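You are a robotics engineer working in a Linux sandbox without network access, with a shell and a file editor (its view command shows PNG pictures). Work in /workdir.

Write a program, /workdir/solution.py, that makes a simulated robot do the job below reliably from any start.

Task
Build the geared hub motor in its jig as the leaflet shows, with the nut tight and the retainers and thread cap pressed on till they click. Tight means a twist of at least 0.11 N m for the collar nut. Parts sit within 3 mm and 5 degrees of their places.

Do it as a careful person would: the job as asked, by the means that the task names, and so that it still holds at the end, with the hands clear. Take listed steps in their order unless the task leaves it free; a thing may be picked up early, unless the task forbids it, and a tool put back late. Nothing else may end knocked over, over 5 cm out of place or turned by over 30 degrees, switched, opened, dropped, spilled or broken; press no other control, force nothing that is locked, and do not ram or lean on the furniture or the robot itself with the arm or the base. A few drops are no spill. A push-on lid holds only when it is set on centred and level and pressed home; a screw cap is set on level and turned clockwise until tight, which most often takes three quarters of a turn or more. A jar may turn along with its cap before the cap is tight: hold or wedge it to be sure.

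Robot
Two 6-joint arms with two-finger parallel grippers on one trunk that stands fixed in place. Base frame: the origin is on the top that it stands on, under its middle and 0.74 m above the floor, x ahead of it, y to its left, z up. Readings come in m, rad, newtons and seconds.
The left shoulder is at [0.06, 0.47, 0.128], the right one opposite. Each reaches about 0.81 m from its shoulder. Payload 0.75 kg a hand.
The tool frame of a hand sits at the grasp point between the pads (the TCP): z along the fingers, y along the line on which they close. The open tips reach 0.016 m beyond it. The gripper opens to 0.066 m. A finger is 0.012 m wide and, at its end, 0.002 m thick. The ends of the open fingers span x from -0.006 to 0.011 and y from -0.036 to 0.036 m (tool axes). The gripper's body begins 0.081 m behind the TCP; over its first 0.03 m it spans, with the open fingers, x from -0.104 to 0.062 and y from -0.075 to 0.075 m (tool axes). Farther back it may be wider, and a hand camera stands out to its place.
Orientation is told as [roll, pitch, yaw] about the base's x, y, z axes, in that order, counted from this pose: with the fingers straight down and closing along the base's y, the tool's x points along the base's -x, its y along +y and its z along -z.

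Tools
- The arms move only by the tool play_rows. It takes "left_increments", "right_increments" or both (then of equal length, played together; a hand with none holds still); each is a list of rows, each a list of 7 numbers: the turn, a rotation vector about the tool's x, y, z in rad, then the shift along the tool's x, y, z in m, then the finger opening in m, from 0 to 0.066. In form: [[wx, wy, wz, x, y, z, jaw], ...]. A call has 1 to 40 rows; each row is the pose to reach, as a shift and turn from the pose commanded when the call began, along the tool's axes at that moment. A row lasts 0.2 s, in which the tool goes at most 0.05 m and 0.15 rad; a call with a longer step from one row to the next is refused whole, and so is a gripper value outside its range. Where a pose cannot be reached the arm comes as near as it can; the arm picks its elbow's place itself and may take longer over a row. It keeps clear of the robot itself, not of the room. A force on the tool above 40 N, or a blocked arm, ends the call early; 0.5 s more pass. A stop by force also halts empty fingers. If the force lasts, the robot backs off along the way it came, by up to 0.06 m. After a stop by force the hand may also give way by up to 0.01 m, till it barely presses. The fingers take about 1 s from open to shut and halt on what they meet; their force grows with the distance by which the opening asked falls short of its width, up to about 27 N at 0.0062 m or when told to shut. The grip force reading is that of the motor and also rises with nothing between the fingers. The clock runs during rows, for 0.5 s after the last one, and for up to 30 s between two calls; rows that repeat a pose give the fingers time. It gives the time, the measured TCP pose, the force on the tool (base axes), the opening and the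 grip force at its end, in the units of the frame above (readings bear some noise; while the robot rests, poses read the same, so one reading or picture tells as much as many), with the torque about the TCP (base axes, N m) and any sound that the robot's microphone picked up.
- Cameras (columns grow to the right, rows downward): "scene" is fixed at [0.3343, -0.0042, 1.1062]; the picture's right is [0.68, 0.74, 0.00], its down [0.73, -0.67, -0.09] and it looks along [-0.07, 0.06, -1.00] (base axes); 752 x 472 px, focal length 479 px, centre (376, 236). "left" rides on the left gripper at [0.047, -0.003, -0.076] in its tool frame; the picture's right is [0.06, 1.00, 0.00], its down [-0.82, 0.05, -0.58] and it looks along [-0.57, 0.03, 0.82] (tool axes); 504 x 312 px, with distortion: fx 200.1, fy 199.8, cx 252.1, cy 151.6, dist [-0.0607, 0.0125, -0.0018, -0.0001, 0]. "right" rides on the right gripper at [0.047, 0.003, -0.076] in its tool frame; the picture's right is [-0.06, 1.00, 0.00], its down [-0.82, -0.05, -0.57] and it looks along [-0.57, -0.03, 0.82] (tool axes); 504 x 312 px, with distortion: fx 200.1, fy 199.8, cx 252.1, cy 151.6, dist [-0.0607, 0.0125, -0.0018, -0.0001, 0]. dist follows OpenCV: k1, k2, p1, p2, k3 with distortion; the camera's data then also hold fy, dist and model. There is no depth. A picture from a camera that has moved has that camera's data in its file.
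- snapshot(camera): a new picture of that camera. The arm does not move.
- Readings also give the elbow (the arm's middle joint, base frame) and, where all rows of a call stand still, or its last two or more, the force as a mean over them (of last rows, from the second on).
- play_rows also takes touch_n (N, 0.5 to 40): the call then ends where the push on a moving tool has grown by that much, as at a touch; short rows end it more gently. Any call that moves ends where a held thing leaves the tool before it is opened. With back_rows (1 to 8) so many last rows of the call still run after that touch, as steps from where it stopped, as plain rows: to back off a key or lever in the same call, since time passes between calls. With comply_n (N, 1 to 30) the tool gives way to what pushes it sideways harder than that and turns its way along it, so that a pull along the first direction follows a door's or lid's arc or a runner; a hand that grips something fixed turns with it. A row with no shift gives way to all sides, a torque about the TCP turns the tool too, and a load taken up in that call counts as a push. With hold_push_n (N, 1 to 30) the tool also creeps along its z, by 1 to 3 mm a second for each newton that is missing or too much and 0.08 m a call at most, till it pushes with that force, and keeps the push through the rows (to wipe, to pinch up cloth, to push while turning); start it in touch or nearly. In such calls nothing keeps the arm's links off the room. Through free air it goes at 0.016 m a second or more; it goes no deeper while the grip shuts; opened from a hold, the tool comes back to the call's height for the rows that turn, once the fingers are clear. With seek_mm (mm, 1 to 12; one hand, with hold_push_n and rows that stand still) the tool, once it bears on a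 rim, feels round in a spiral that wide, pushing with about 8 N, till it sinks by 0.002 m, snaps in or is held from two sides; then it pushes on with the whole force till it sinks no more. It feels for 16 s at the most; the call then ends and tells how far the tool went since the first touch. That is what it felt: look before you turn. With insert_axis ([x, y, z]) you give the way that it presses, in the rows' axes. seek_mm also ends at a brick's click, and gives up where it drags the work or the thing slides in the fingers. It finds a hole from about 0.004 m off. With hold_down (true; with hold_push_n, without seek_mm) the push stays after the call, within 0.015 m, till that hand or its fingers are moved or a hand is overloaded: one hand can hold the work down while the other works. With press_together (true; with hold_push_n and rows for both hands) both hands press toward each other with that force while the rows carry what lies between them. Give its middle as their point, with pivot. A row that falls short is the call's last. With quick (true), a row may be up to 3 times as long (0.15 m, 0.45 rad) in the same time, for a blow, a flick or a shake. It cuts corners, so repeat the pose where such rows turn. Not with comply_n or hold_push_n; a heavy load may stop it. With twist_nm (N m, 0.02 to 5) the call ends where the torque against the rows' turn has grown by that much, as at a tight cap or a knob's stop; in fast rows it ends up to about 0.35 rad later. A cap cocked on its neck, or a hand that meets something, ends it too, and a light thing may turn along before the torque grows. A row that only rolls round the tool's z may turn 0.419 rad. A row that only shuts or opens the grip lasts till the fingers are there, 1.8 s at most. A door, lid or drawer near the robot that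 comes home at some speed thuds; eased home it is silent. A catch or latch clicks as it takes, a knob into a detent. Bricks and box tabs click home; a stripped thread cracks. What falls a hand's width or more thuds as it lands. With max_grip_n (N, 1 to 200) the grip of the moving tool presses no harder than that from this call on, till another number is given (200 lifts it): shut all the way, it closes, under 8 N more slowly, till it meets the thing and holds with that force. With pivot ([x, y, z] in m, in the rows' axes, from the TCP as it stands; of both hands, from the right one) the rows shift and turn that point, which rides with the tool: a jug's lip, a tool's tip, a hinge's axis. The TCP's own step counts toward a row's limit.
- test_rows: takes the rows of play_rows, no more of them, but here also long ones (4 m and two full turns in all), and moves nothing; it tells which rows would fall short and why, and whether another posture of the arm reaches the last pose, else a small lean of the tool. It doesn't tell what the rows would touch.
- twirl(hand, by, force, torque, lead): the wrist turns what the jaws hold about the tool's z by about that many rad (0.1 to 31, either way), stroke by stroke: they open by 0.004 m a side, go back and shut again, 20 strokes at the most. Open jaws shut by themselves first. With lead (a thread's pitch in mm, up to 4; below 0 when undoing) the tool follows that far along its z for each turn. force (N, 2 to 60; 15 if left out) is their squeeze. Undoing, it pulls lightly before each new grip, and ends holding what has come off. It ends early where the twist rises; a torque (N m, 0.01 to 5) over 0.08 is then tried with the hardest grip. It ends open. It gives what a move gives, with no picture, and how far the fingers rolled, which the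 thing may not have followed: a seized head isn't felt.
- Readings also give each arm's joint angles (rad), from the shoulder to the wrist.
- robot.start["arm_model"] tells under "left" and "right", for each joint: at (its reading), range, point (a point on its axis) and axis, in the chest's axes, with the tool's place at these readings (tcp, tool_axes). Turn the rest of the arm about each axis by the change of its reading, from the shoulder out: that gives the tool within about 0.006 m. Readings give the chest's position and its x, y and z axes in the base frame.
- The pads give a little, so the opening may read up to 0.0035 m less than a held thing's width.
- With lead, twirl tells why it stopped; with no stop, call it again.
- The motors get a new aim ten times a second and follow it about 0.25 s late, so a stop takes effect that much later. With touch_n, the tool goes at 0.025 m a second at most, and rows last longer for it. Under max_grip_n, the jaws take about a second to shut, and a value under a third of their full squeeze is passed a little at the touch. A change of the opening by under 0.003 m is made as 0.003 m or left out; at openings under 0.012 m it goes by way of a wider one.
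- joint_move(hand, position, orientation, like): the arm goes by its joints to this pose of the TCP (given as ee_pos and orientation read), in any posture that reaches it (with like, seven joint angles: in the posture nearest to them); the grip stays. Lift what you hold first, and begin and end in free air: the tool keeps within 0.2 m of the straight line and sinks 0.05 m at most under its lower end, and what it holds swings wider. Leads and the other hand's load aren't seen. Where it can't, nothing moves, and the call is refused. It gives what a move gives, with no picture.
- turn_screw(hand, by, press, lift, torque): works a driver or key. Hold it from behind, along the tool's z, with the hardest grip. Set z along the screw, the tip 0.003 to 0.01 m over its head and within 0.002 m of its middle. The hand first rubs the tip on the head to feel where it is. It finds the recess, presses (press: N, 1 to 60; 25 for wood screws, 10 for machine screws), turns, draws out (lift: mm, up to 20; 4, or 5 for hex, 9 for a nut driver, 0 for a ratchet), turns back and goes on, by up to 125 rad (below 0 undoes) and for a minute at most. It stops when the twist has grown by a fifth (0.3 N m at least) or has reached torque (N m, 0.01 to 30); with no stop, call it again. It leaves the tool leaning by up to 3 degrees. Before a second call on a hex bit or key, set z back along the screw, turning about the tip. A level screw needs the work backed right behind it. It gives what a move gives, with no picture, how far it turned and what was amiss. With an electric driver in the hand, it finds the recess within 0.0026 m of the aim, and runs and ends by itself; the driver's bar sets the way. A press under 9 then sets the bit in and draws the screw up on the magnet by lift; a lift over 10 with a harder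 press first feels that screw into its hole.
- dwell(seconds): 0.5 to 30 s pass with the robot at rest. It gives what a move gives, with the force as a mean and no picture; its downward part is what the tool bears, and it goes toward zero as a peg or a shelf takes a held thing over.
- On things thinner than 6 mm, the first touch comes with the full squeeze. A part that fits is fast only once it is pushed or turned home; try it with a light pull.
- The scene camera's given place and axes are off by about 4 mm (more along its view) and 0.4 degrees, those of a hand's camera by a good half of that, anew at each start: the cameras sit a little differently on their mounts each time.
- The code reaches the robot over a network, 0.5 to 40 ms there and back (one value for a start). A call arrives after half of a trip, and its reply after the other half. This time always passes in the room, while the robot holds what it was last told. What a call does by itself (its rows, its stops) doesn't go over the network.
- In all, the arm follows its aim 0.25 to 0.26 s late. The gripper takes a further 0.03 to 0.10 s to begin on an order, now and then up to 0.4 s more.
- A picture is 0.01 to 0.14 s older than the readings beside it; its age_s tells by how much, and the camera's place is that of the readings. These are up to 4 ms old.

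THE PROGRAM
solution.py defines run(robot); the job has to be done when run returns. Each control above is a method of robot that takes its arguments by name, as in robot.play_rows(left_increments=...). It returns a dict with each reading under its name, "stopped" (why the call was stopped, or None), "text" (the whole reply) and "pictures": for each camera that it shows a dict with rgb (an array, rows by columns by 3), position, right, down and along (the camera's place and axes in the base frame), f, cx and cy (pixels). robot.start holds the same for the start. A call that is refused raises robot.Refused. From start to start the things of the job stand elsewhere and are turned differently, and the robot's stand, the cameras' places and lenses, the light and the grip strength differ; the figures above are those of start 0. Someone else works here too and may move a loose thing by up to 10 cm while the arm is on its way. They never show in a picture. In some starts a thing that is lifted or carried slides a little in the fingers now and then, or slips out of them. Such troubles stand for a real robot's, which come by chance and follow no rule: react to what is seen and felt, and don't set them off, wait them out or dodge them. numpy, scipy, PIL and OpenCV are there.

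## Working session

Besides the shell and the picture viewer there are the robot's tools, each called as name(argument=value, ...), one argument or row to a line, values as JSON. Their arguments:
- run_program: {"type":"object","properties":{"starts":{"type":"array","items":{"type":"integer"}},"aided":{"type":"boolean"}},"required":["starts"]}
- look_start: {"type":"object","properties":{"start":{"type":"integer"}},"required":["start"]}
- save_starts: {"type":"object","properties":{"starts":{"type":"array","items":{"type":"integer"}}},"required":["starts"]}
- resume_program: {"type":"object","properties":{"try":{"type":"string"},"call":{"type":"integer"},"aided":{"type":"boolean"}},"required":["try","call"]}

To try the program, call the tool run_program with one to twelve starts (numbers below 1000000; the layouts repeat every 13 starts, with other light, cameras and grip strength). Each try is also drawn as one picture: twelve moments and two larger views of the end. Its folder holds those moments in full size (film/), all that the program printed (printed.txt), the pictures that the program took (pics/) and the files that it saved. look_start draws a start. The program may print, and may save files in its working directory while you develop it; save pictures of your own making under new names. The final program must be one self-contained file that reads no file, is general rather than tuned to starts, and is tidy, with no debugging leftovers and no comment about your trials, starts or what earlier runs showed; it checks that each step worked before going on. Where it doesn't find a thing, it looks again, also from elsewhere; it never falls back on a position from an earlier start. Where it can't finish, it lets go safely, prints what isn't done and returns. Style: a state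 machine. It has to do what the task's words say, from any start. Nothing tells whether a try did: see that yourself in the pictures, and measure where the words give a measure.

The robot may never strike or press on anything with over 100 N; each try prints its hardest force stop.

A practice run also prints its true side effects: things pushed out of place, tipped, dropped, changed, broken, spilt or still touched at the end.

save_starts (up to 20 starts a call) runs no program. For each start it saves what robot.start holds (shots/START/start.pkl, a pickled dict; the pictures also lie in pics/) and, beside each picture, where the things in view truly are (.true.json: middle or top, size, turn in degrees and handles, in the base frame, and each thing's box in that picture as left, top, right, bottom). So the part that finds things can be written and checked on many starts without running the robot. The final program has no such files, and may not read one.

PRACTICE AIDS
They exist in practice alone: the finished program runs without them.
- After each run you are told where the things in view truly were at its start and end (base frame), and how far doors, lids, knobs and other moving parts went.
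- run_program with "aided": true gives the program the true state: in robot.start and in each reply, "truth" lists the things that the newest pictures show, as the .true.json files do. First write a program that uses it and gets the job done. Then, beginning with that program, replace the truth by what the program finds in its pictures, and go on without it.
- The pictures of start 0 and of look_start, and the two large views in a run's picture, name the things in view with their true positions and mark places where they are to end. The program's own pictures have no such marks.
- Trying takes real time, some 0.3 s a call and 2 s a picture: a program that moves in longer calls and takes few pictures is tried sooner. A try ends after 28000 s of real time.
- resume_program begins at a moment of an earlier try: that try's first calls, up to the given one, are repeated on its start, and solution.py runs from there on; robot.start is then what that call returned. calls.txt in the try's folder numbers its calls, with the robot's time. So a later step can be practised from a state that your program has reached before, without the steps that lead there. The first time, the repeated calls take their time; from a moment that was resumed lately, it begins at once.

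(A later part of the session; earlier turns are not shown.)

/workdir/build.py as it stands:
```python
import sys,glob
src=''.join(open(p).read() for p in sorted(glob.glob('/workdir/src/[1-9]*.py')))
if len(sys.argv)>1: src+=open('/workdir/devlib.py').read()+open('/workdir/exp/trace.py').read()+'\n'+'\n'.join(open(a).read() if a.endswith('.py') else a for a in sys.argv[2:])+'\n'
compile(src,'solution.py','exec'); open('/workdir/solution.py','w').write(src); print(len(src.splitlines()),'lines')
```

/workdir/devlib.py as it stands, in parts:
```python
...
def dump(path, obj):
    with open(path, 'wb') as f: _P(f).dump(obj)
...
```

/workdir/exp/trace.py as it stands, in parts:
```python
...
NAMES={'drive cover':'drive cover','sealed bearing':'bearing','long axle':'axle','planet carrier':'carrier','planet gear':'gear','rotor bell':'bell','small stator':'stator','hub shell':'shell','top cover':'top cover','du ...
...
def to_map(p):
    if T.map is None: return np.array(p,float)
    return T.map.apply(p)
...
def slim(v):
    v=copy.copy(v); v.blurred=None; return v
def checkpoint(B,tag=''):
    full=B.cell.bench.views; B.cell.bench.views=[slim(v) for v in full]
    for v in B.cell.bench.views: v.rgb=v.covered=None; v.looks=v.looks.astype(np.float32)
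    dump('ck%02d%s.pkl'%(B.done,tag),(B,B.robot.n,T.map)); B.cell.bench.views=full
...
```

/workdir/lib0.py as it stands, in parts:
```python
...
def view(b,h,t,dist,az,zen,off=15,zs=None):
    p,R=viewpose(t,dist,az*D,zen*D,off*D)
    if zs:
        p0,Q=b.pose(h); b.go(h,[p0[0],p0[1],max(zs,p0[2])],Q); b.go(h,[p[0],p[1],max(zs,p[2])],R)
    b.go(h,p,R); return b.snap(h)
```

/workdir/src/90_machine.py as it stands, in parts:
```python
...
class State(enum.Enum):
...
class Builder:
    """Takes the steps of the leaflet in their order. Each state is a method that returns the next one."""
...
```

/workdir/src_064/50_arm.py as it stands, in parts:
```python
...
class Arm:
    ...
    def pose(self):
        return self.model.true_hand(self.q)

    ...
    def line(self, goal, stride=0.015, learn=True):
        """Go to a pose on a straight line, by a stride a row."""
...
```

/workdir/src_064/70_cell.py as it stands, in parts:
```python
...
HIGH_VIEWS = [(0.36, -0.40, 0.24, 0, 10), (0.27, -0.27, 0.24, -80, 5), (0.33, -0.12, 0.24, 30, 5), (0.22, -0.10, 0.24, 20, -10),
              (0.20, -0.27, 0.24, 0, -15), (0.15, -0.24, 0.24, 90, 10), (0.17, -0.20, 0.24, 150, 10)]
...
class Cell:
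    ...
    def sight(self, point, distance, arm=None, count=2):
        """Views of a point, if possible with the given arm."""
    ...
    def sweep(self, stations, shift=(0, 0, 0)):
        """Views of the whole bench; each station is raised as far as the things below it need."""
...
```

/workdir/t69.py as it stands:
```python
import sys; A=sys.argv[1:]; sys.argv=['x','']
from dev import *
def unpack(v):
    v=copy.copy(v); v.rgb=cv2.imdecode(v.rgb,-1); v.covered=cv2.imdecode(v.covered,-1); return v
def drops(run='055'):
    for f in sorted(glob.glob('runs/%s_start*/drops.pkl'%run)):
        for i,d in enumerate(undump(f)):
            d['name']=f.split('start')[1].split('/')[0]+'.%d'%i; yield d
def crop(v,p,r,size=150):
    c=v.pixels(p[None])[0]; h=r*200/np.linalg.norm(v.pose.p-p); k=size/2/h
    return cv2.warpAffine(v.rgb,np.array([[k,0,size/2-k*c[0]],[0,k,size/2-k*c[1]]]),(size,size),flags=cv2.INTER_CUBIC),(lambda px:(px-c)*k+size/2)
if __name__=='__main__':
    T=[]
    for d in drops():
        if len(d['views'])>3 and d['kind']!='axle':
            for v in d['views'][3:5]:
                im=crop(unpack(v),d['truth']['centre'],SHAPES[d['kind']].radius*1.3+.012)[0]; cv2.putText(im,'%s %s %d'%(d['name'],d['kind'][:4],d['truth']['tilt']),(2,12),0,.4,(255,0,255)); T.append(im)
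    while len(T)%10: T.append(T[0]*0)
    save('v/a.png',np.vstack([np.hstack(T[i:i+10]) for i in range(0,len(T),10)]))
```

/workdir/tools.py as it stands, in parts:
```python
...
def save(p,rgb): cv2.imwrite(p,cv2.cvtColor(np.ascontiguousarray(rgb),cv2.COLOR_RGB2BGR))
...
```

```bash
cd /workdir && cat exp/drop.py; cat > t81.py <<'E'
from t69 import *
T=[]
for d in drops():
    if d['kind'] in('axle','bell'):
        print(d['name'],d['kind'],{k:(np.round(v,3) if k=='centre' else v) for k,v in (d['truth'] or {}).items() if k in('centre','tilt','turn','yaw')},len(d['views']),[k for k in d])
        for v in d['views'][:3]:
            im=unpack(v).rgb.copy(); cv2.putText(im,d['name'],(2,22),0,.8,(255,0,255),2); T.append(im)
E
python t81.py; cat dev.py
```

```text
def EXPERIMENT(B):
    B.visits[State.SURVEY]=1; B.survey(); C=B.cell; rng=np.random.default_rng(int(abs(B.robot.start['left_ee_pos'][1])*1e4)); R=[]
    _rows=Arm.rows; cut={}
    def rows(self,aims):
        r=_rows(self,aims)
        if 'k' in cut:
            for row in r[self.hand+'_increments'][-3:]: row[6]=min(.066,cut['k'])
        return r
    Arm.rows=rows; _follow=Arm.follow
    small=['retainer','retainer','retainer','nut','cap','spacer','seal','washer','bearing','gear','gear']; rng.shuffle(small)
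    for kind in small+list(rng.permutation(['stator','carrier','top cover'])[:1])+['bell','axle']:
        try:
            B.done=max(i for i,s in enumerate(STEPS) if s.kind==kind); B.begin_step(); B.visits[State.CHOOSE]=2
            part=[p for p in C.having(kind,Status.LOOSE) if not getattr(p,'used',0)][0]; jig=C.having('jig')[0]; z=B.step.entry
            seat=Seat(Step(kind,'bench',z,z,z,z),jig,Pose(UP*z*MM)); B.plan=B.planner.plans([part],[seat]).get((0,0))
            if B.plan is None: log('NOPLAN',kind); continue
            B.state=State.REACH
            if B.reach() is not State.GRASP: continue
            B.state=State.GRASP; B.grasp(); B.state=State.CARRY; B.look_at_hold(); arm=B.arm; share=rng.uniform(.25,.85) if kind not in('bell','axle') or rng.random()<.5 else 0
            def follow(self,path,learn=True):
                Arm.follow=_follow; cut['k']=self.width+.006
                try: _follow(self,path[:max(int(len(path)*share),1)+2][:38] if share else [self.q]*3,False)
                finally: cut.clear()
                raise Setback('dropped')
            Arm.follow=follow
            try: arm.travel(B.plan.hand(z*MM+HOVER),C.posts(),.7)
            except Setback as e: log('  ',e)
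            Arm.follow=_follow; part.pose=B.carried(); at=part.pose.p.copy()
            for _ in range(2):
                try: arm.unload(opening(kind)); arm.rise(.03); break
                except Setback: pass
            C.parts.remove(part); before=list(C.parts); B.state=State.SURVEY
            views=C.sight(at_height(at,0),.27,count=3); C.take_stock(views,at[:2]-.16,at[:2]+.16)
            new=[p for p in C.parts if p not in before and p.kind==kind]
            for p in C.parts:
                if p not in before: p.used=1
            known=[p.pose.p[:2] for p in before if p.kind==kind]+[r['truth']['centre'][:2] for r in R if r['kind']==kind and r['truth']]
            ts=[dict(t,centre=to_map(t['centre'])) for v in views for t in v.truth or [] if NAMES.get(t['name'])==kind]
            ts=[t for t in ts if all(np.linalg.norm(t['centre'][:2]-k)>.006 for k in known)]; t=ts[0] if ts else None; close=[]
            if t and (t['tilt']>3 or not new):
                try: close=C.sight(t['centre'],.15,count=2)
                except Setback: pass
            log('DROP',kind,'from',np.round(at*1e3),'->',t and (np.round(t['centre']*1e3),t['tilt']),'found',[np.round(p.pose.p*1e3) for p in new])
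            pack=[]
            for v in views+close:
                w=slim(v); w.rgb=cv2.imencode('.png',v.rgb)[1]; w.covered=cv2.imencode('.png',v.covered)[1]; w.stains=w.looks=None; pack.append(w)
            R.append(dict(kind=kind,at=at,truth=t,found=[p.pose for p in new],views=pack,parts=copy.deepcopy(before),rests=C.rests,fixed=C.fixed)); dump('drops.pkl',R)
        except (Setback,IndexError) as e:
            log('SKIP',kind,e); Arm.follow=_follow
            for a in C.arms.values():
                try:
                    if a.jaw==0: a.unload(.04); a.rise(.04)
                except Setback: pass
    T.events.clear()
1.11 bell {'centre': array([ 0.13, -0.18,  0.03]), 'yaw': 139.0, 'tilt': 36} 5 ['kind', 'at', 'truth', 'found', 'views', 'parts', 'rests', 'fixed', 'name']
1.12 axle {'centre': array([ 0.11, -0.11,  0.01]), 'yaw': 169.0, 'tilt': 89} 5 ['kind', 'at', 'truth', 'found', 'views', 'parts', 'rests', 'fixed', 'name']
10.11 bell {'centre': array([ 0.06, -0.18,  0.03]), 'yaw': -86.0, 'tilt': 180} 5 ['kind', 'at', 'truth', 'found', 'views', 'parts', 'rests', 'fixed', 'name']
10.12 axle {'centre': array([ 0.07, -0.28,  0.1 ]), 'yaw': 88.0, 'tilt': 3} 5 ['kind', 'at', 'truth', 'found', 'views', 'parts', 'rests', 'fixed', 'name']
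2.11 bell {} 3 ['kind', 'at', 'truth', 'found', 'views', 'parts', 'rests', 'fixed', 'name']
2.12 axle {} 3 ['kind', 'at', 'truth', 'found', 'views', 'parts', 'rests', 'fixed', 'name']
3.12 bell {} 3 ['kind', 'at', 'truth', 'found', 'views', 'parts', 'rests', 'fixed', 'name']
3.13 axle {} 3 ['kind', 'at', 'truth', 'found', 'views', 'parts', 'rests', 'fixed', 'name']
4.11 bell {} 3 ['kind', 'at', 'truth', 'found', 'views', 'parts', 'rests', 'fixed', 'name']
4.12 axle {} 3 ['kind', 'at', 'truth', 'found', 'views', 'parts', 'rests', 'fixed', 'name']
5.11 bell {'centre': array([ 0.13, -0.11,  0.03]), 'yaw': -5.0, 'tilt': 36} 5 ['kind', 'at', 'truth', 'found', 'views', 'parts', 'rests', 'fixed', 'name']
5.12 axle {'centre': array([ 0.07, -0.23,  0.1 ]), 'yaw': 90.0, 'tilt': 0} 5 ['kind', 'at', 'truth', 'found', 'views', 'parts', 'rests', 'fixed', 'name']
6.11 bell {} 3 ['kind', 'at', 'truth', 'found', 'views', 'parts', 'rests', 'fixed', 'name']
6.12 axle {} 3 ['kind', 'at', 'truth', 'found', 'views', 'parts', 'rests', 'fixed', 'name']
7.12 bell {'centre': array([ 0.11, -0.16,  0.03]), 'yaw': 94.0, 'tilt': 36} 5 ['kind', 'at', 'truth', 'found', 'views', 'parts', 'rests', 'fixed', 'name']
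7.13 axle {'centre': array([ 0.06, -0.23,  0.1 ]), 'yaw': 74.0, 'tilt': 0} 5 ['kind', 'at', 'truth', 'found', 'views', 'parts', 'rests', 'fixed', 'name']
8.12 bell {'centre': array([ 0.11, -0.11,  0.03]), 'yaw': -25.0, 'tilt': 173} 5 ['kind', 'at', 'truth', 'found', 'views', 'parts', 'rests', 'fixed', 'name']
8.13 axle {'centre': array([ 0.22, -0.15,  0.02]), 'yaw': -98.0, 'tilt': 96} 5 ['kind', 'at', 'truth', 'found', 'views', 'parts', 'rests', 'fixed', 'name']
import glob,pickle,json,sys,time
for f in sorted(glob.glob('/workdir/src/[1-9]*.py')): exec(compile(open(f).read(),f,'exec'))
from tools import sheet,save,load,truth
exec(open('/workdir/devlib.py').read().replace("open('log.txt', 'w')","sys.stdout"))
np.set_printoptions(precision=2,suppress=True,linewidth=170)
NAMES={'drive cover':'drive cover','sealed bearing':'bearing','long axle':'axle','planet carrier':'carrier','planet gear':'gear','rotor bell':'bell','small stator':'stator','hub shell':'shell','top cover':'top cover','dust seal':'seal','brass spacer':'spacer','thick washer':'washer','gear retainer':'retainer','collar nut':'nut','thread cap':'cap'}
```

```bash
cd /workdir && cat > exp/axdrop.py <<'E'
_E=EXPERIMENT
KINDS={'axle':1}
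def pack(v):
    w=slim(v); w.rgb=cv2.imencode('.png',v.rgb)[1]; w.covered=cv2.imencode('.png',v.covered)[1]; w.stains=w.looks=None; return w
def EXPERIMENT(B):
    def search(self):
        C=self.cell; point=self.lost.pose.p*[1,1,.4]
        near=C.sight(point,.27,count=3); high=C.sweep(HIGH_VIEWS,np.array([.01,0,0]))
        ts=[dict(t,centre=to_map(t['centre'])) for v in near+high for t in v.truth or [] if NAMES.get(t['name'])=='axle']; t=ts[-1] if ts else None; close=[]
        if t:
            try: close=C.sight(t['centre'],.23,count=3)
            except Setback: pass
        print(np.round(point*1e3),t and (np.round(t['centre']*1e3),t['tilt']),len(close))
        dump('drops.pkl',[dict(kind='axle',at=point,truth=t,views=[pack(v) for v in near],high=[pack(v) for v in high],close=[pack(v) for v in close])]); checkpoint(self,'x')
        return State.FINISH
    Builder.search=search; Builder.finish=lambda s:0
    _E(B)
E
python build.py dev exp/slip.py exp/axdrop.py
```

```text
2721 lines
```

run_program(
  starts=[0,1,2,3,4,5,6,7,9,11],
  aided=true,
)

```text
start 0: the program ran to its end; ended at 440 s after 197 calls; force stops 0; side effects: none; picture: runs/065_start0/film.png
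truly, at the start (base frame, m): drive cover middle [0.31, -0.119, 0.009], turned 90.0 degrees; sealed bearing middle [0.157, -0.111, 0.005], turned 121.0 degrees; long axle middle [0.065, -0.235, 0.101], turned 90.0 degrees; planet carrier middle [0.295, -0.278, 0.019], turned 61.0 degrees; planet gear middle [0.158, -0.186, 0.006], turned 77.0 degrees; planet gear middle [0.198, -0.254, 0.006], turned 71.0 degrees; planet gear middle [0.101, -0.345, 0.006], turned 58.0 degrees; rotor bell middle [0.065, -0.15, 0.034], turned 90.0 degrees; small stator middle [0.3, 0.19, 0.019], turned 85.0 degrees; hub shell middle [0.013, 0.153, 0.046], turned 70.0 degrees; top cover middle [0.309, 0.307, 0.008], turned 93.0 degrees; sealed bearing middle [0.178, 0.17, 0.005], turned 122.0 degrees; dust seal middle [0.206, 0.344, 0.005], turned 107.0 degrees; brass spacer middle [0.208, 0.233, 0.007], turned 60.0 degrees; thick washer middle [0.2, 0.425, 0.016], turned 90.0 degrees; gear retainer middle [0.272, 0.124, 0.005], turned 80.0 degrees
truly, at the end (base frame, m): drive cover middle [0.17, 0.04, 0.049], turned 105.0 degrees; sealed bearing middle [0.157, -0.111, 0.005], turned 121.0 degrees; long axle middle [0.063, -0.188, 0.097], turned 83.0 degrees; planet carrier middle [0.295, -0.278, 0.019], turned 61.0 degrees; planet gear middle [0.158, -0.186, 0.006], turned 77.0 degrees; planet gear middle [0.198, -0.254, 0.006], turned 71.0 degrees; planet gear middle [0.101, -0.345, 0.006], turned 58.0 degrees; rotor bell middle [0.065, -0.149, 0.034], turned 90.0 degrees; small stator middle [0.3, 0.19, 0.019], turned 85.0 degrees; hub shell middle [0.013, 0.153, 0.046], turned 70.0 degrees; top cover middle [0.309, 0.307, 0.008], turned 93.0 degrees; sealed bearing middle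 [0.17, 0.04, 0.055], turned 123.0 degrees; dust seal middle [0.206, 0.344, 0.005], turned 107.0 degrees; brass spacer middle [0.208, 0.233, 0.007], turned 60.0 degrees; thick washer middle [0.2, 0.425, 0.016], turned 90.0 degrees; gear retainer middle [0.272, 0.124, 0.005], turned 80.0 degrees
[  80. -163.   41.] (array([  62., -189.,   97.]), 19) 3
calls 197 real 760 cpu 115 mem 353 2DROP 2reco

start 1: the program ran to its end; ended at 437 s after 199 calls; force stops 0; side effects: none; picture: runs/065_start1/film.png
truly, at the start (base frame, m): drive cover middle [0.277, -0.144, 0.009], turned 92.0 degrees; sealed bearing middle [0.056, -0.065, 0.005], turned 90.0 degrees; long axle middle [0.065, -0.235, 0.101], turned 90.0 degrees; planet carrier middle [0.315, -0.28, 0.019], turned 111.0 degrees; planet gear middle [0.159, -0.161, 0.006], turned 62.0 degrees; planet gear middle [0.172, -0.229, 0.006], turned 60.0 degrees; planet gear middle [0.125, -0.311, 0.006], turned 98.0 degrees; rotor bell middle [0.065, -0.15, 0.034], turned 90.0 degrees; small stator middle [0.32, 0.188, 0.019], turned 105.0 degrees; hub shell middle [0.035, 0.194, 0.046], turned 72.0 degrees; top cover middle [0.303, 0.323, 0.008], turned 88.0 degrees; sealed bearing middle [0.169, 0.23, 0.005], turned 123.0 degrees; dust seal middle [0.168, 0.371, 0.005], turned 100.0 degrees; brass spacer middle [0.108, 0.358, 0.007], turned 97.0 degrees; thick washer middle [0.2, 0.425, 0.016], turned 90.0 degrees; gear retainer middle [0.361, 0.022, 0.005], turned 87.0 degrees
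truly, at the end (base frame, m): drive cover middle [0.17, 0.04, 0.049], turned 107.0 degrees; sealed bearing middle [0.17, 0.04, 0.055], turned 106.0 degrees; long axle middle [0.128, -0.105, 0.047], turned 99.0 degrees; planet carrier middle [0.315, -0.28, 0.019], turned 111.0 degrees; planet gear middle [0.159, -0.161, 0.006], turned 62.0 degrees; planet gear middle [0.172, -0.229, 0.006], turned 60.0 degrees; planet gear middle [0.125, -0.311, 0.006], turned 98.0 degrees; rotor bell middle [0.065, -0.15, 0.034], turned 90.0 degrees; small stator middle [0.32, 0.188, 0.019], turned 105.0 degrees; hub shell middle [0.035, 0.194, 0.046], turned 72.0 degrees; top cover middle [0.303, 0.323, 0.008], turned 88.0 degrees; sealed bearing middle [0.169, 0.23, 0.005], turned 123.0 degrees; dust seal middle [0.168, 0.371, 0.005], turned 100.0 degrees; brass spacer middle [0.108, 0.358, 0.007], turned 97.0 degrees; thick washer middle [0.2, 0.425, 0.016], turned 90.0 degrees; gear retainer middle [0.361, 0.022, 0.005], turned 87.0 degrees
[122. -48.  44.] (array([ 129., -104.,   47.]), 117) 3
calls 199 real 782 cpu 114 mem 349 2DROP 2reco

start 2: the program ran to its end; ended at 428 s after 196 calls; force stops 0; side effects: none; picture: runs/065_start2/film.png
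truly, at the start (base frame, m): drive cover middle [0.313, -0.159, 0.009], turned 92.0 degrees; sealed bearing middle [0.052, -0.112, 0.005], turned 92.0 degrees; long axle middle [0.065, -0.285, 0.101], turned 90.0 degrees; planet carrier middle [0.306, -0.351, 0.019], turned 68.0 degrees; planet gear middle [0.199, -0.331, 0.006], turned 76.0 degrees; rotor bell middle [0.065, -0.2, 0.034], turned 90.0 degrees; small stator middle [0.336, 0.155, 0.019], turned 105.0 degrees; hub shell middle [0.018, 0.166, 0.046], turned 110.0 degrees; top cover middle [0.293, 0.292, 0.008], turned 92.0 degrees; sealed bearing middle [0.235, 0.128, 0.005], turned 56.0 degrees; dust seal middle [0.173, 0.242, 0.005], turned 102.0 degrees; brass spacer middle [-0.016, 0.288, 0.007], turned 105.0 degrees; thick washer middle [0.2, 0.375, 0.016], turned 90.0 degrees; gear retainer middle [0.345, -0.019, 0.005], turned 102.0 degrees; gear retainer middle [0.306, -0.066, 0.005], turned 112.0 degrees; gear retainer middle [0.337, 0.038, 0.005], turned 92.0 degrees
truly, at the end (base frame, m): drive cover middle [0.17, -0.01, 0.049], turned 122.0 degrees; sealed bearing middle [0.17, -0.01, 0.055], turned 92.0 degrees; long axle middle [0.065, -0.285, 0.101], turned 89.0 degrees; planet carrier middle [0.306, -0.351, 0.019], turned 68.0 degrees; planet gear middle [0.155, -0.133, 0.006], turned 78.0 degrees; planet gear middle [0.195, -0.232, 0.006], turned 115.0 degrees; planet gear middle [0.199, -0.331, 0.006], turned 76.0 degrees; rotor bell middle [0.065, -0.2, 0.034], turned 90.0 degrees; small stator middle [0.336, 0.155, 0.019], turned 105.0 degrees; hub shell middle [0.018, 0.166, 0.046], turned 110.0 degrees; top cover middle [0.293, 0.292, 0.008], turned 92.0 degrees; sealed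 bearing middle [0.235, 0.128, 0.005], turned 56.0 degrees; dust seal middle [0.173, 0.242, 0.005], turned 102.0 degrees; brass spacer middle [-0.016, 0.288, 0.007], turned 105.0 degrees; thick washer middle [0.2, 0.375, 0.016], turned 90.0 degrees; gear retainer middle [0.345, -0.019, 0.005], turned 102.0 degrees
[  69. -285.   29.] (array([  67., -286.,  101.]), 0) 3
calls 196 real 806 cpu 113 mem 347 2DROP 2reco

start 3: the program ran to its end; ended at 436 s after 194 calls; force stops 0; side effects: none; picture: runs/065_start3/film.png
truly, at the start (base frame, m): drive cover middle [0.299, -0.14, 0.009], turned 96.0 degrees; sealed bearing middle [0.156, -0.081, 0.005], turned 109.0 degrees; long axle middle [0.065, -0.235, 0.101], turned 90.0 degrees; planet carrier middle [0.324, -0.304, 0.019], turned 101.0 degrees; planet gear middle [0.154, -0.163, 0.006], turned 94.0 degrees; planet gear middle [0.146, -0.247, 0.006], turned 104.0 degrees; planet gear middle [0.068, -0.314, 0.006], turned 81.0 degrees; rotor bell middle [0.065, -0.15, 0.034], turned 90.0 degrees; small stator middle [0.317, 0.183, 0.019], turned 77.0 degrees; hub shell middle [0.022, 0.229, 0.046], turned 85.0 degrees; top cover middle [0.312, 0.321, 0.008], turned 98.0 degrees; sealed bearing middle [0.144, 0.219, 0.005], turned 106.0 degrees; dust seal middle [0.146, 0.283, 0.005], turned 85.0 degrees; brass spacer middle [0.125, 0.337, 0.007], turned 74.0 degrees; thick washer middle [0.2, 0.425, 0.016], turned 90.0 degrees; gear retainer middle [0.362, 0.026, 0.005], turned 109.0 degrees
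truly, at the end (base frame, m): drive cover middle [0.17, 0.04, 0.049], turned 126.0 degrees; sealed bearing middle [0.157, -0.08, 0.005], turned 110.0 degrees; long axle middle [0.126, -0.097, 0.008], turned 79.0 degrees; planet carrier middle [0.324, -0.304, 0.019], turned 101.0 degrees; planet gear middle [0.154, -0.163, 0.006], turned 94.0 degrees; planet gear middle [0.146, -0.247, 0.006], turned 104.0 degrees; planet gear middle [0.068, -0.314, 0.006], turned 81.0 degrees; rotor bell middle [0.065, -0.15, 0.034], turned 91.0 degrees; small stator middle [0.317, 0.183, 0.019], turned 77.0 degrees; hub shell middle [0.022, 0.229, 0.046], turned 85.0 degrees; top cover middle [0.312, 0.321, 0.008], turned 98.0 degrees; sealed bearing middle [0.17, 0.039, 0.055], turned 90.0 degrees; dust seal middle [0.146, 0.283, 0.005], turned 85.0 degrees; brass spacer middle [0.125, 0.337, 0.007], turned 74.0 degrees; thick washer middle [0.2, 0.425, 0.016], turned 90.0 degrees; gear retainer middle [0.362, 0.026, 0.005], turned 109.0 degrees
[ 104. -114.   43.] (array([ 132., -100.,    8.]), 91) 3
calls 194 real 762 cpu 115 mem 348 2DROP 2reco

start 4: the program ran to its end; ended at 419 s after 198 calls; force stops 0; side effects: none; picture: runs/065_start4/film.png
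truly, at the start (base frame, m): drive cover middle [0.329, -0.217, 0.009], turned 87.0 degrees; sealed bearing middle [0.236, -0.151, 0.005], turned 96.0 degrees; long axle middle [0.115, -0.285, 0.101], turned 90.0 degrees; planet carrier middle [0.343, -0.372, 0.019], turned 64.0 degrees; planet gear middle [0.22, -0.225, 0.006], turned 122.0 degrees; planet gear middle [0.228, -0.288, 0.006], turned 83.0 degrees; planet gear middle [0.169, -0.387, 0.006], turned 82.0 degrees; rotor bell middle [0.115, -0.2, 0.034], turned 90.0 degrees; small stator middle [0.352, 0.104, 0.019], turned 89.0 degrees; hub shell middle [0.062, 0.16, 0.046], turned 95.0 degrees; top cover middle [0.351, 0.282, 0.008], turned 102.0 degrees; sealed bearing middle [0.269, 0.111, 0.005], turned 87.0 degrees; dust seal middle [0.105, 0.3, 0.005], turned 91.0 degrees; brass spacer middle [0.204, 0.165, 0.007], turned 83.0 degrees; thick washer middle [0.25, 0.375, 0.016], turned 90.0 degrees; gear retainer middle [0.332, -0.094, 0.005], turned 76.0 degrees
truly, at the end (base frame, m): drive cover middle [0.22, -0.01, 0.049], turned 116.0 degrees; sealed bearing middle [0.221, -0.01, 0.056], turned 112.0 degrees; long axle middle [0.207, -0.347, 0.008], turned -179.0 degrees; planet carrier middle [0.343, -0.372, 0.019], turned 64.0 degrees; planet gear middle [0.22, -0.225, 0.006], turned 122.0 degrees; planet gear middle [0.228, -0.288, 0.006], turned 83.0 degrees; planet gear middle [0.168, -0.387, 0.006], turned 82.0 degrees; rotor bell middle [0.115, -0.2, 0.034], turned 90.0 degrees; small stator middle [0.352, 0.104, 0.019], turned 89.0 degrees; hub shell middle [0.062, 0.16, 0.046], turned 95.0 degrees; top cover middle [0.351, 0.282, 0.008], turned 102.0 degrees; sealed bearing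 middle [0.269, 0.111, 0.005], turned 87.0 degrees; dust seal middle [0.105, 0.3, 0.005], turned 91.0 degrees; brass spacer middle [0.204, 0.165, 0.007], turned 83.0 degrees; thick washer middle [0.25, 0.375, 0.016], turned 90.0 degrees; gear retainer middle [0.332, -0.094, 0.005], turned 76.0 degrees
[ 114. -256.   39.] (array([ 197., -347.,    8.]), 91) 3
calls 198 real 752 cpu 103 mem 353 2DROP 2reco

start 5: the program ran to its end; ended at 447 s after 198 calls; force stops 0; side effects: none; picture: runs/065_start5/film.png
truly, at the start (base frame, m): drive cover middle [0.311, -0.124, 0.009], turned 79.0 degrees; planet carrier middle [0.342, -0.267, 0.019], turned 90.0 degrees; planet gear middle [0.183, -0.151, 0.006], turned 57.0 degrees; planet gear middle [0.18, -0.22, 0.006], turned 120.0 degrees; planet gear middle [0.229, -0.298, 0.006], turned 70.0 degrees; rotor bell middle [0.065, -0.15, 0.034], turned 90.0 degrees; small stator middle [0.317, 0.181, 0.019], turned 103.0 degrees; hub shell middle [0.047, 0.225, 0.046], turned 108.0 degrees; top cover middle [0.296, 0.323, 0.008], turned 83.0 degrees; sealed bearing middle [0.187, 0.223, 0.005], turned 108.0 degrees; dust seal middle [0.17, 0.368, 0.005], turned 86.0 degrees; brass spacer middle [0.179, 0.281, 0.007], turned 95.0 degrees; thick washer middle [0.2, 0.425, 0.016], turned 90.0 degrees; gear retainer middle [0.219, -0.1, 0.005], turned 93.0 degrees; gear retainer middle [0.347, 0.105, 0.005], turned 54.0 degrees; gear retainer middle [0.294, 0.108, 0.005], turned 104.0 degrees
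truly, at the end (base frame, m): drive cover middle [0.17, 0.04, 0.049], turned 94.0 degrees; sealed bearing middle [0.159, -0.073, 0.005], turned 90.0 degrees; long axle middle [0.052, 0.014, 0.008], turned -5.0 degrees; planet carrier middle [0.329, -0.331, 0.019], turned 88.0 degrees; planet gear middle [0.183, -0.151, 0.006], turned 57.0 degrees; planet gear middle [0.18, -0.22, 0.006], turned 120.0 degrees; planet gear middle [0.229, -0.298, 0.006], turned 70.0 degrees; rotor bell middle [0.065, -0.15, 0.034], turned 90.0 degrees; small stator middle [0.317, 0.181, 0.019], turned 103.0 degrees; hub shell middle [0.047, 0.225, 0.046], turned 108.0 degrees; top cover middle [0.296, 0.323, 0.008], turned 83.0 degrees; sealed bearing middle [0.17, 0.04, 0.055], turned 78.0 degrees; dust seal middle [0.17, 0.368, 0.005], turned 86.0 degrees; brass spacer middle [0.179, 0.281, 0.007], turned 95.0 degrees; thick washer middle [0.2, 0.425, 0.016], turned 90.0 degrees; gear retainer middle [0.219, -0.1, 0.005], turned 93.0 degrees
[137. -25.  46.] (array([55., 14.,  8.]), 91) 3
calls 198 real 792 cpu 114 mem 351 2DROP 2reco

start 6: the program ran to its end; ended at 427 s after 197 calls; force stops 0; side effects: none; picture: runs/065_start6/film.png
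truly, at the start (base frame, m): drive cover middle [0.288, -0.176, 0.009], turned 98.0 degrees; sealed bearing middle [0.155, -0.162, 0.005], turned 82.0 degrees; long axle middle [0.065, -0.285, 0.101], turned 90.0 degrees; planet carrier middle [0.301, -0.304, 0.019], turned 87.0 degrees; planet gear middle [0.18, -0.222, 0.006], turned 87.0 degrees; planet gear middle [0.215, -0.283, 0.006], turned 80.0 degrees; planet gear middle [0.249, -0.391, 0.006], turned 109.0 degrees; rotor bell middle [0.065, -0.2, 0.034], turned 90.0 degrees; small stator middle [0.322, 0.105, 0.019], turned 84.0 degrees; hub shell middle [0.006, 0.179, 0.046], turned 71.0 degrees; top cover middle [0.279, 0.258, 0.008], turned 93.0 degrees; sealed bearing middle [0.19, 0.134, 0.005], turned 63.0 degrees; dust seal middle [0.181, 0.232, 0.005], turned 108.0 degrees; brass spacer middle [0.041, 0.308, 0.007], turned 81.0 degrees; thick washer middle [0.2, 0.375, 0.016], turned 90.0 degrees; gear retainer middle [0.305, -0.056, 0.005], turned 86.0 degrees
truly, at the end (base frame, m): drive cover middle [0.17, -0.01, 0.049], turned 128.0 degrees; sealed bearing middle [0.17, -0.01, 0.055], turned 98.0 degrees; long axle middle [0.111, -0.116, 0.008], turned -147.0 degrees; planet carrier middle [0.301, -0.304, 0.019], turned 87.0 degrees; planet gear middle [0.18, -0.222, 0.006], turned 87.0 degrees; planet gear middle [0.215, -0.283, 0.006], turned 80.0 degrees; planet gear middle [0.249, -0.391, 0.006], turned 109.0 degrees; rotor bell middle [0.065, -0.2, 0.034], turned 89.0 degrees; small stator middle [0.322, 0.105, 0.019], turned 84.0 degrees; hub shell middle [0.006, 0.179, 0.046], turned 71.0 degrees; top cover middle [0.279, 0.258, 0.008], turned 93.0 degrees; sealed bearing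 middle [0.19, 0.134, 0.005], turned 63.0 degrees; dust seal middle [0.181, 0.232, 0.005], turned 108.0 degrees; brass spacer middle [0.041, 0.308, 0.007], turned 81.0 degrees; thick washer middle [0.2, 0.375, 0.016], turned 90.0 degrees; gear retainer middle [0.305, -0.056, 0.005], turned 86.0 degrees
[  81. -185.   37.] (array([ 111., -116.,    8.]), 91) 3
calls 197 real 784 cpu 110 mem 349 2DROP 2reco

start 7: the program ran to its end; ended at 445 s after 202 calls; force stops 0; side effects: none; picture: runs/065_start7/film.png
truly, at the start (base frame, m): drive cover middle [0.291, -0.172, 0.009], turned 78.0 degrees; sealed bearing middle [0.142, -0.071, 0.005], turned 87.0 degrees; long axle middle [0.065, -0.235, 0.101], turned 90.0 degrees; planet carrier middle [0.306, -0.302, 0.019], turned 90.0 degrees; planet gear middle [0.172, -0.134, 0.006], turned 104.0 degrees; planet gear middle [0.172, -0.21, 0.006], turned 113.0 degrees; planet gear middle [0.166, -0.296, 0.006], turned 130.0 degrees; rotor bell middle [0.065, -0.15, 0.034], turned 90.0 degrees; small stator middle [0.33, 0.154, 0.019], turned 89.0 degrees; hub shell middle [0.016, 0.147, 0.046], turned 76.0 degrees; top cover middle [0.32, 0.304, 0.008], turned 91.0 degrees; sealed bearing middle [0.176, 0.157, 0.005], turned 98.0 degrees; dust seal middle [0.178, 0.266, 0.005], turned 57.0 degrees; brass spacer middle [-0.005, 0.325, 0.007], turned 118.0 degrees; thick washer middle [0.2, 0.425, 0.016], turned 90.0 degrees; gear retainer middle [0.329, -0.071, 0.005], turned 123.0 degrees
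truly, at the end (base frame, m): drive cover middle [0.17, 0.04, 0.049], turned 108.0 degrees; sealed bearing middle [0.142, -0.071, 0.005], turned 87.0 degrees; long axle middle [0.065, -0.235, 0.101], turned 90.0 degrees; planet carrier middle [0.306, -0.302, 0.019], turned 90.0 degrees; planet gear middle [0.172, -0.134, 0.006], turned 104.0 degrees; planet gear middle [0.172, -0.21, 0.006], turned 113.0 degrees; planet gear middle [0.166, -0.296, 0.006], turned 130.0 degrees; rotor bell middle [0.065, -0.15, 0.034], turned 90.0 degrees; small stator middle [0.33, 0.154, 0.019], turned 89.0 degrees; hub shell middle [0.016, 0.147, 0.046], turned 76.0 degrees; top cover middle [0.32, 0.304, 0.008], turned 91.0 degrees; sealed bearing middle [0.17, 0.04, 0.056], turned 97.0 degrees; dust seal middle [0.178, 0.266, 0.005], turned 57.0 degrees; brass spacer middle [-0.005, 0.325, 0.007], turned 118.0 degrees; thick washer middle [0.2, 0.425, 0.016], turned 90.0 degrees; gear retainer middle [0.329, -0.071, 0.005], turned 123.0 degrees
[  59. -233.   30.] (array([  59., -235.,  101.]), 0) 3
calls 202 real 799 cpu 114 mem 348 2DROP 2reco

start 9: the program ran to its end; ended at 441 s after 191 calls; force stops 0; side effects: none; picture: runs/065_start9/film.png
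truly, at the start (base frame, m): drive cover middle [0.295, -0.217, 0.009], turned 94.0 degrees; sealed bearing middle [0.186, -0.222, 0.005], turned 97.0 degrees; long axle middle [0.065, -0.335, 0.101], turned 90.0 degrees; planet carrier middle [0.28, -0.354, 0.019], turned 99.0 degrees; planet gear middle [0.179, -0.289, 0.006], turned 96.0 degrees; planet gear middle [0.157, -0.346, 0.006], turned 79.0 degrees; planet gear middle [0.266, -0.453, 0.006], turned 57.0 degrees; rotor bell middle [0.065, -0.25, 0.034], turned 90.0 degrees; small stator middle [0.284, 0.085, 0.019], turned 86.0 degrees; hub shell middle [0.033, 0.14, 0.046], turned 89.0 degrees; top cover middle [0.304, 0.206, 0.008], turned 92.0 degrees; sealed bearing middle [0.169, 0.126, 0.005], turned 114.0 degrees; dust seal middle [0.162, 0.214, 0.005], turned 122.0 degrees; brass spacer middle [0.071, 0.27, 0.007], turned 105.0 degrees; gear retainer middle [0.304, -0.12, 0.005], turned 127.0 degrees; gear retainer middle [0.186, -0.172, 0.005], turned 99.0 degrees
truly, at the end (base frame, m): drive cover middle [0.17, -0.06, 0.049], turned 124.0 degrees; sealed bearing middle [0.186, -0.222, 0.005], turned 97.0 degrees; long axle middle [0.065, -0.335, 0.101], turned 84.0 degrees; planet carrier middle [0.28, -0.354, 0.019], turned 99.0 degrees; planet gear middle [0.179, -0.289, 0.006], turned 96.0 degrees; planet gear middle [0.157, -0.346, 0.006], turned 79.0 degrees; planet gear middle [0.266, -0.453, 0.006], turned 57.0 degrees; rotor bell middle [0.065, -0.25, 0.034], turned 90.0 degrees; small stator middle [0.284, 0.085, 0.019], turned 86.0 degrees; hub shell middle [0.033, 0.14, 0.046], turned 89.0 degrees; top cover middle [0.304, 0.206, 0.008], turned 92.0 degrees; sealed bearing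 middle [0.17, -0.06, 0.055], turned 84.0 degrees; dust seal middle [0.162, 0.214, 0.005], turned 122.0 degrees; brass spacer middle [0.071, 0.27, 0.007], turned 105.0 degrees; thick washer middle [0.2, 0.325, 0.016], turned 90.0 degrees; gear retainer middle [0.304, -0.12, 0.005], turned 127.0 degrees
[  70. -332.   38.] (array([  70., -333.,  101.]), 0) 3
calls 191 real 625 cpu 107 mem 346 2DROP 2reco

start 11: the program ran to its end; ended at 447 s after 206 calls; force stops 0; side effects: gm axle is still touched; picture: runs/065_start11/film.png
truly, at the start (base frame, m): drive cover middle [0.304, -0.229, 0.009], turned 88.0 degrees; sealed bearing middle [0.263, -0.128, 0.005], turned 97.0 degrees; long axle middle [0.065, -0.285, 0.101], turned 90.0 degrees; planet carrier middle [0.324, -0.366, 0.019], turned 93.0 degrees; planet gear middle [0.153, -0.211, 0.006], turned 107.0 degrees; planet gear middle [0.196, -0.306, 0.006], turned 83.0 degrees; planet gear middle [0.208, -0.383, 0.006], turned 99.0 degrees; rotor bell middle [0.065, -0.2, 0.034], turned 90.0 degrees; small stator middle [0.321, 0.133, 0.019], turned 110.0 degrees; hub shell middle [0.017, 0.135, 0.046], turned 83.0 degrees; top cover middle [0.322, 0.29, 0.008], turned 90.0 degrees; sealed bearing middle [0.194, 0.154, 0.005], turned 105.0 degrees; dust seal middle [0.142, 0.325, 0.005], turned 65.0 degrees; brass spacer middle [0.049, 0.315, 0.007], turned 96.0 degrees; thick washer middle [0.2, 0.375, 0.016], turned 90.0 degrees; gear retainer middle [0.322, -0.051, 0.005], turned 69.0 degrees
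truly, at the end (base frame, m): drive cover middle [0.17, -0.01, 0.049], turned 118.0 degrees; sealed bearing middle [0.263, -0.128, 0.005], turned 97.0 degrees; long axle middle [0.049, -0.016, 0.008], turned 168.0 degrees; planet carrier middle [0.324, -0.366, 0.019], turned 93.0 degrees; planet gear middle [0.153, -0.211, 0.006], turned 107.0 degrees; planet gear middle [0.196, -0.306, 0.006], turned 83.0 degrees; planet gear middle [0.208, -0.383, 0.006], turned 99.0 degrees; rotor bell middle [0.065, -0.2, 0.034], turned 90.0 degrees; small stator middle [0.321, 0.133, 0.019], turned 110.0 degrees; hub shell middle [0.017, 0.135, 0.046], turned 83.0 degrees; top cover middle [0.322, 0.29, 0.008], turned 90.0 degrees; sealed bearing middle [0.17, -0.01, 0.055], turned 91.0 degrees; dust seal middle [0.142, 0.325, 0.005], turned 65.0 degrees; brass spacer middle [0.049, 0.315, 0.007], turned 96.0 degrees; thick washer middle [0.2, 0.375, 0.016], turned 90.0 degrees; gear retainer middle [0.181, -0.122, 0.005], turned 86.0 degrees
[117. -68.  42.] (array([ 51., -15.,   8.]), 91) 3
calls 206 real 815 cpu 114 mem 355 2DROP 2reco
```

```bash
cd /workdir && cat > t81.py <<'E'
from t69 import *
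T=[]
for d in drops('065'):
    if d['truth']['tilt']>5:
        for v in d['close'][::2]:
            im=unpack(v).rgb[:230,60:440].copy(); cv2.putText(im,d['name'],(2,22),0,.8,(255,0,255),2); T.append(im)
while len(T)%4: T.append(T[0]*0)
save('v/a.png',np.vstack([np.hstack(T[i:i+4]) for i in range(0,len(T),4)]))
E
python t81.py
```

```text
(no output)
```

View /workdir/v/a.png

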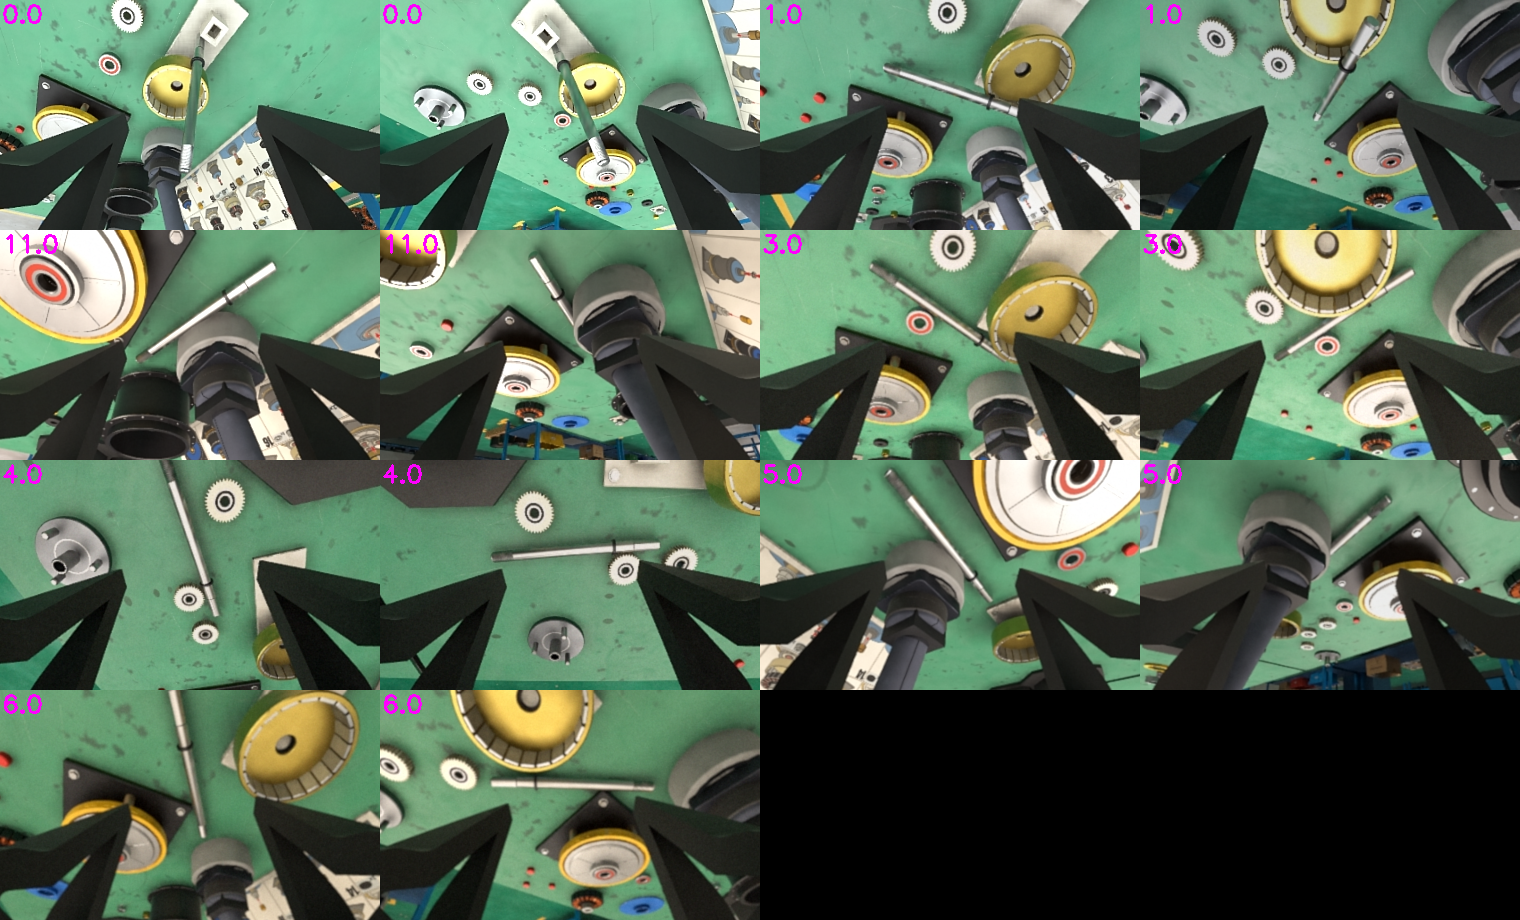

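```bash
cd /workdir && cat > t82.py <<'E'
from t69 import *
print(cv2.__version__)
def strokes(view):
    found=cv2.createLineSegmentDetector().detect(view.rgb[...,0].copy())[0].reshape(-1,2,2)
    mid=np.int32(found.mean(1)); L=np.linalg.norm(found[:,0]-found[:,1],axis=1)*(view.covered[mid[:,1],mid[:,0]]==0)
    return found[L>22]
T=[]
for d in drops('065'):
    if d['truth']['tilt']>5:
        for v in d['views'][::2]:
            v=unpack(v); im=v.rgb.copy(); S=strokes(v)
            for a,b in S: cv2.line(im,tuple(np.int32(a*16)),tuple(np.int32(b*16)),(255,0,255),1,cv2.LINE_AA,4)
            im=im[:230,60:440].copy(); cv2.putText(im,d['name']+' %d'%len(S),(2,22),0,.8,(255,0,0),2); T.append(im)
while len(T)%4: T.append(T[0]*0)
save('v/a.png',np.vstack([np.hstack(T[i:i+4]) for i in range(0,len(T),4)]))
E
python t82.py
```

```text
4.12.0
```

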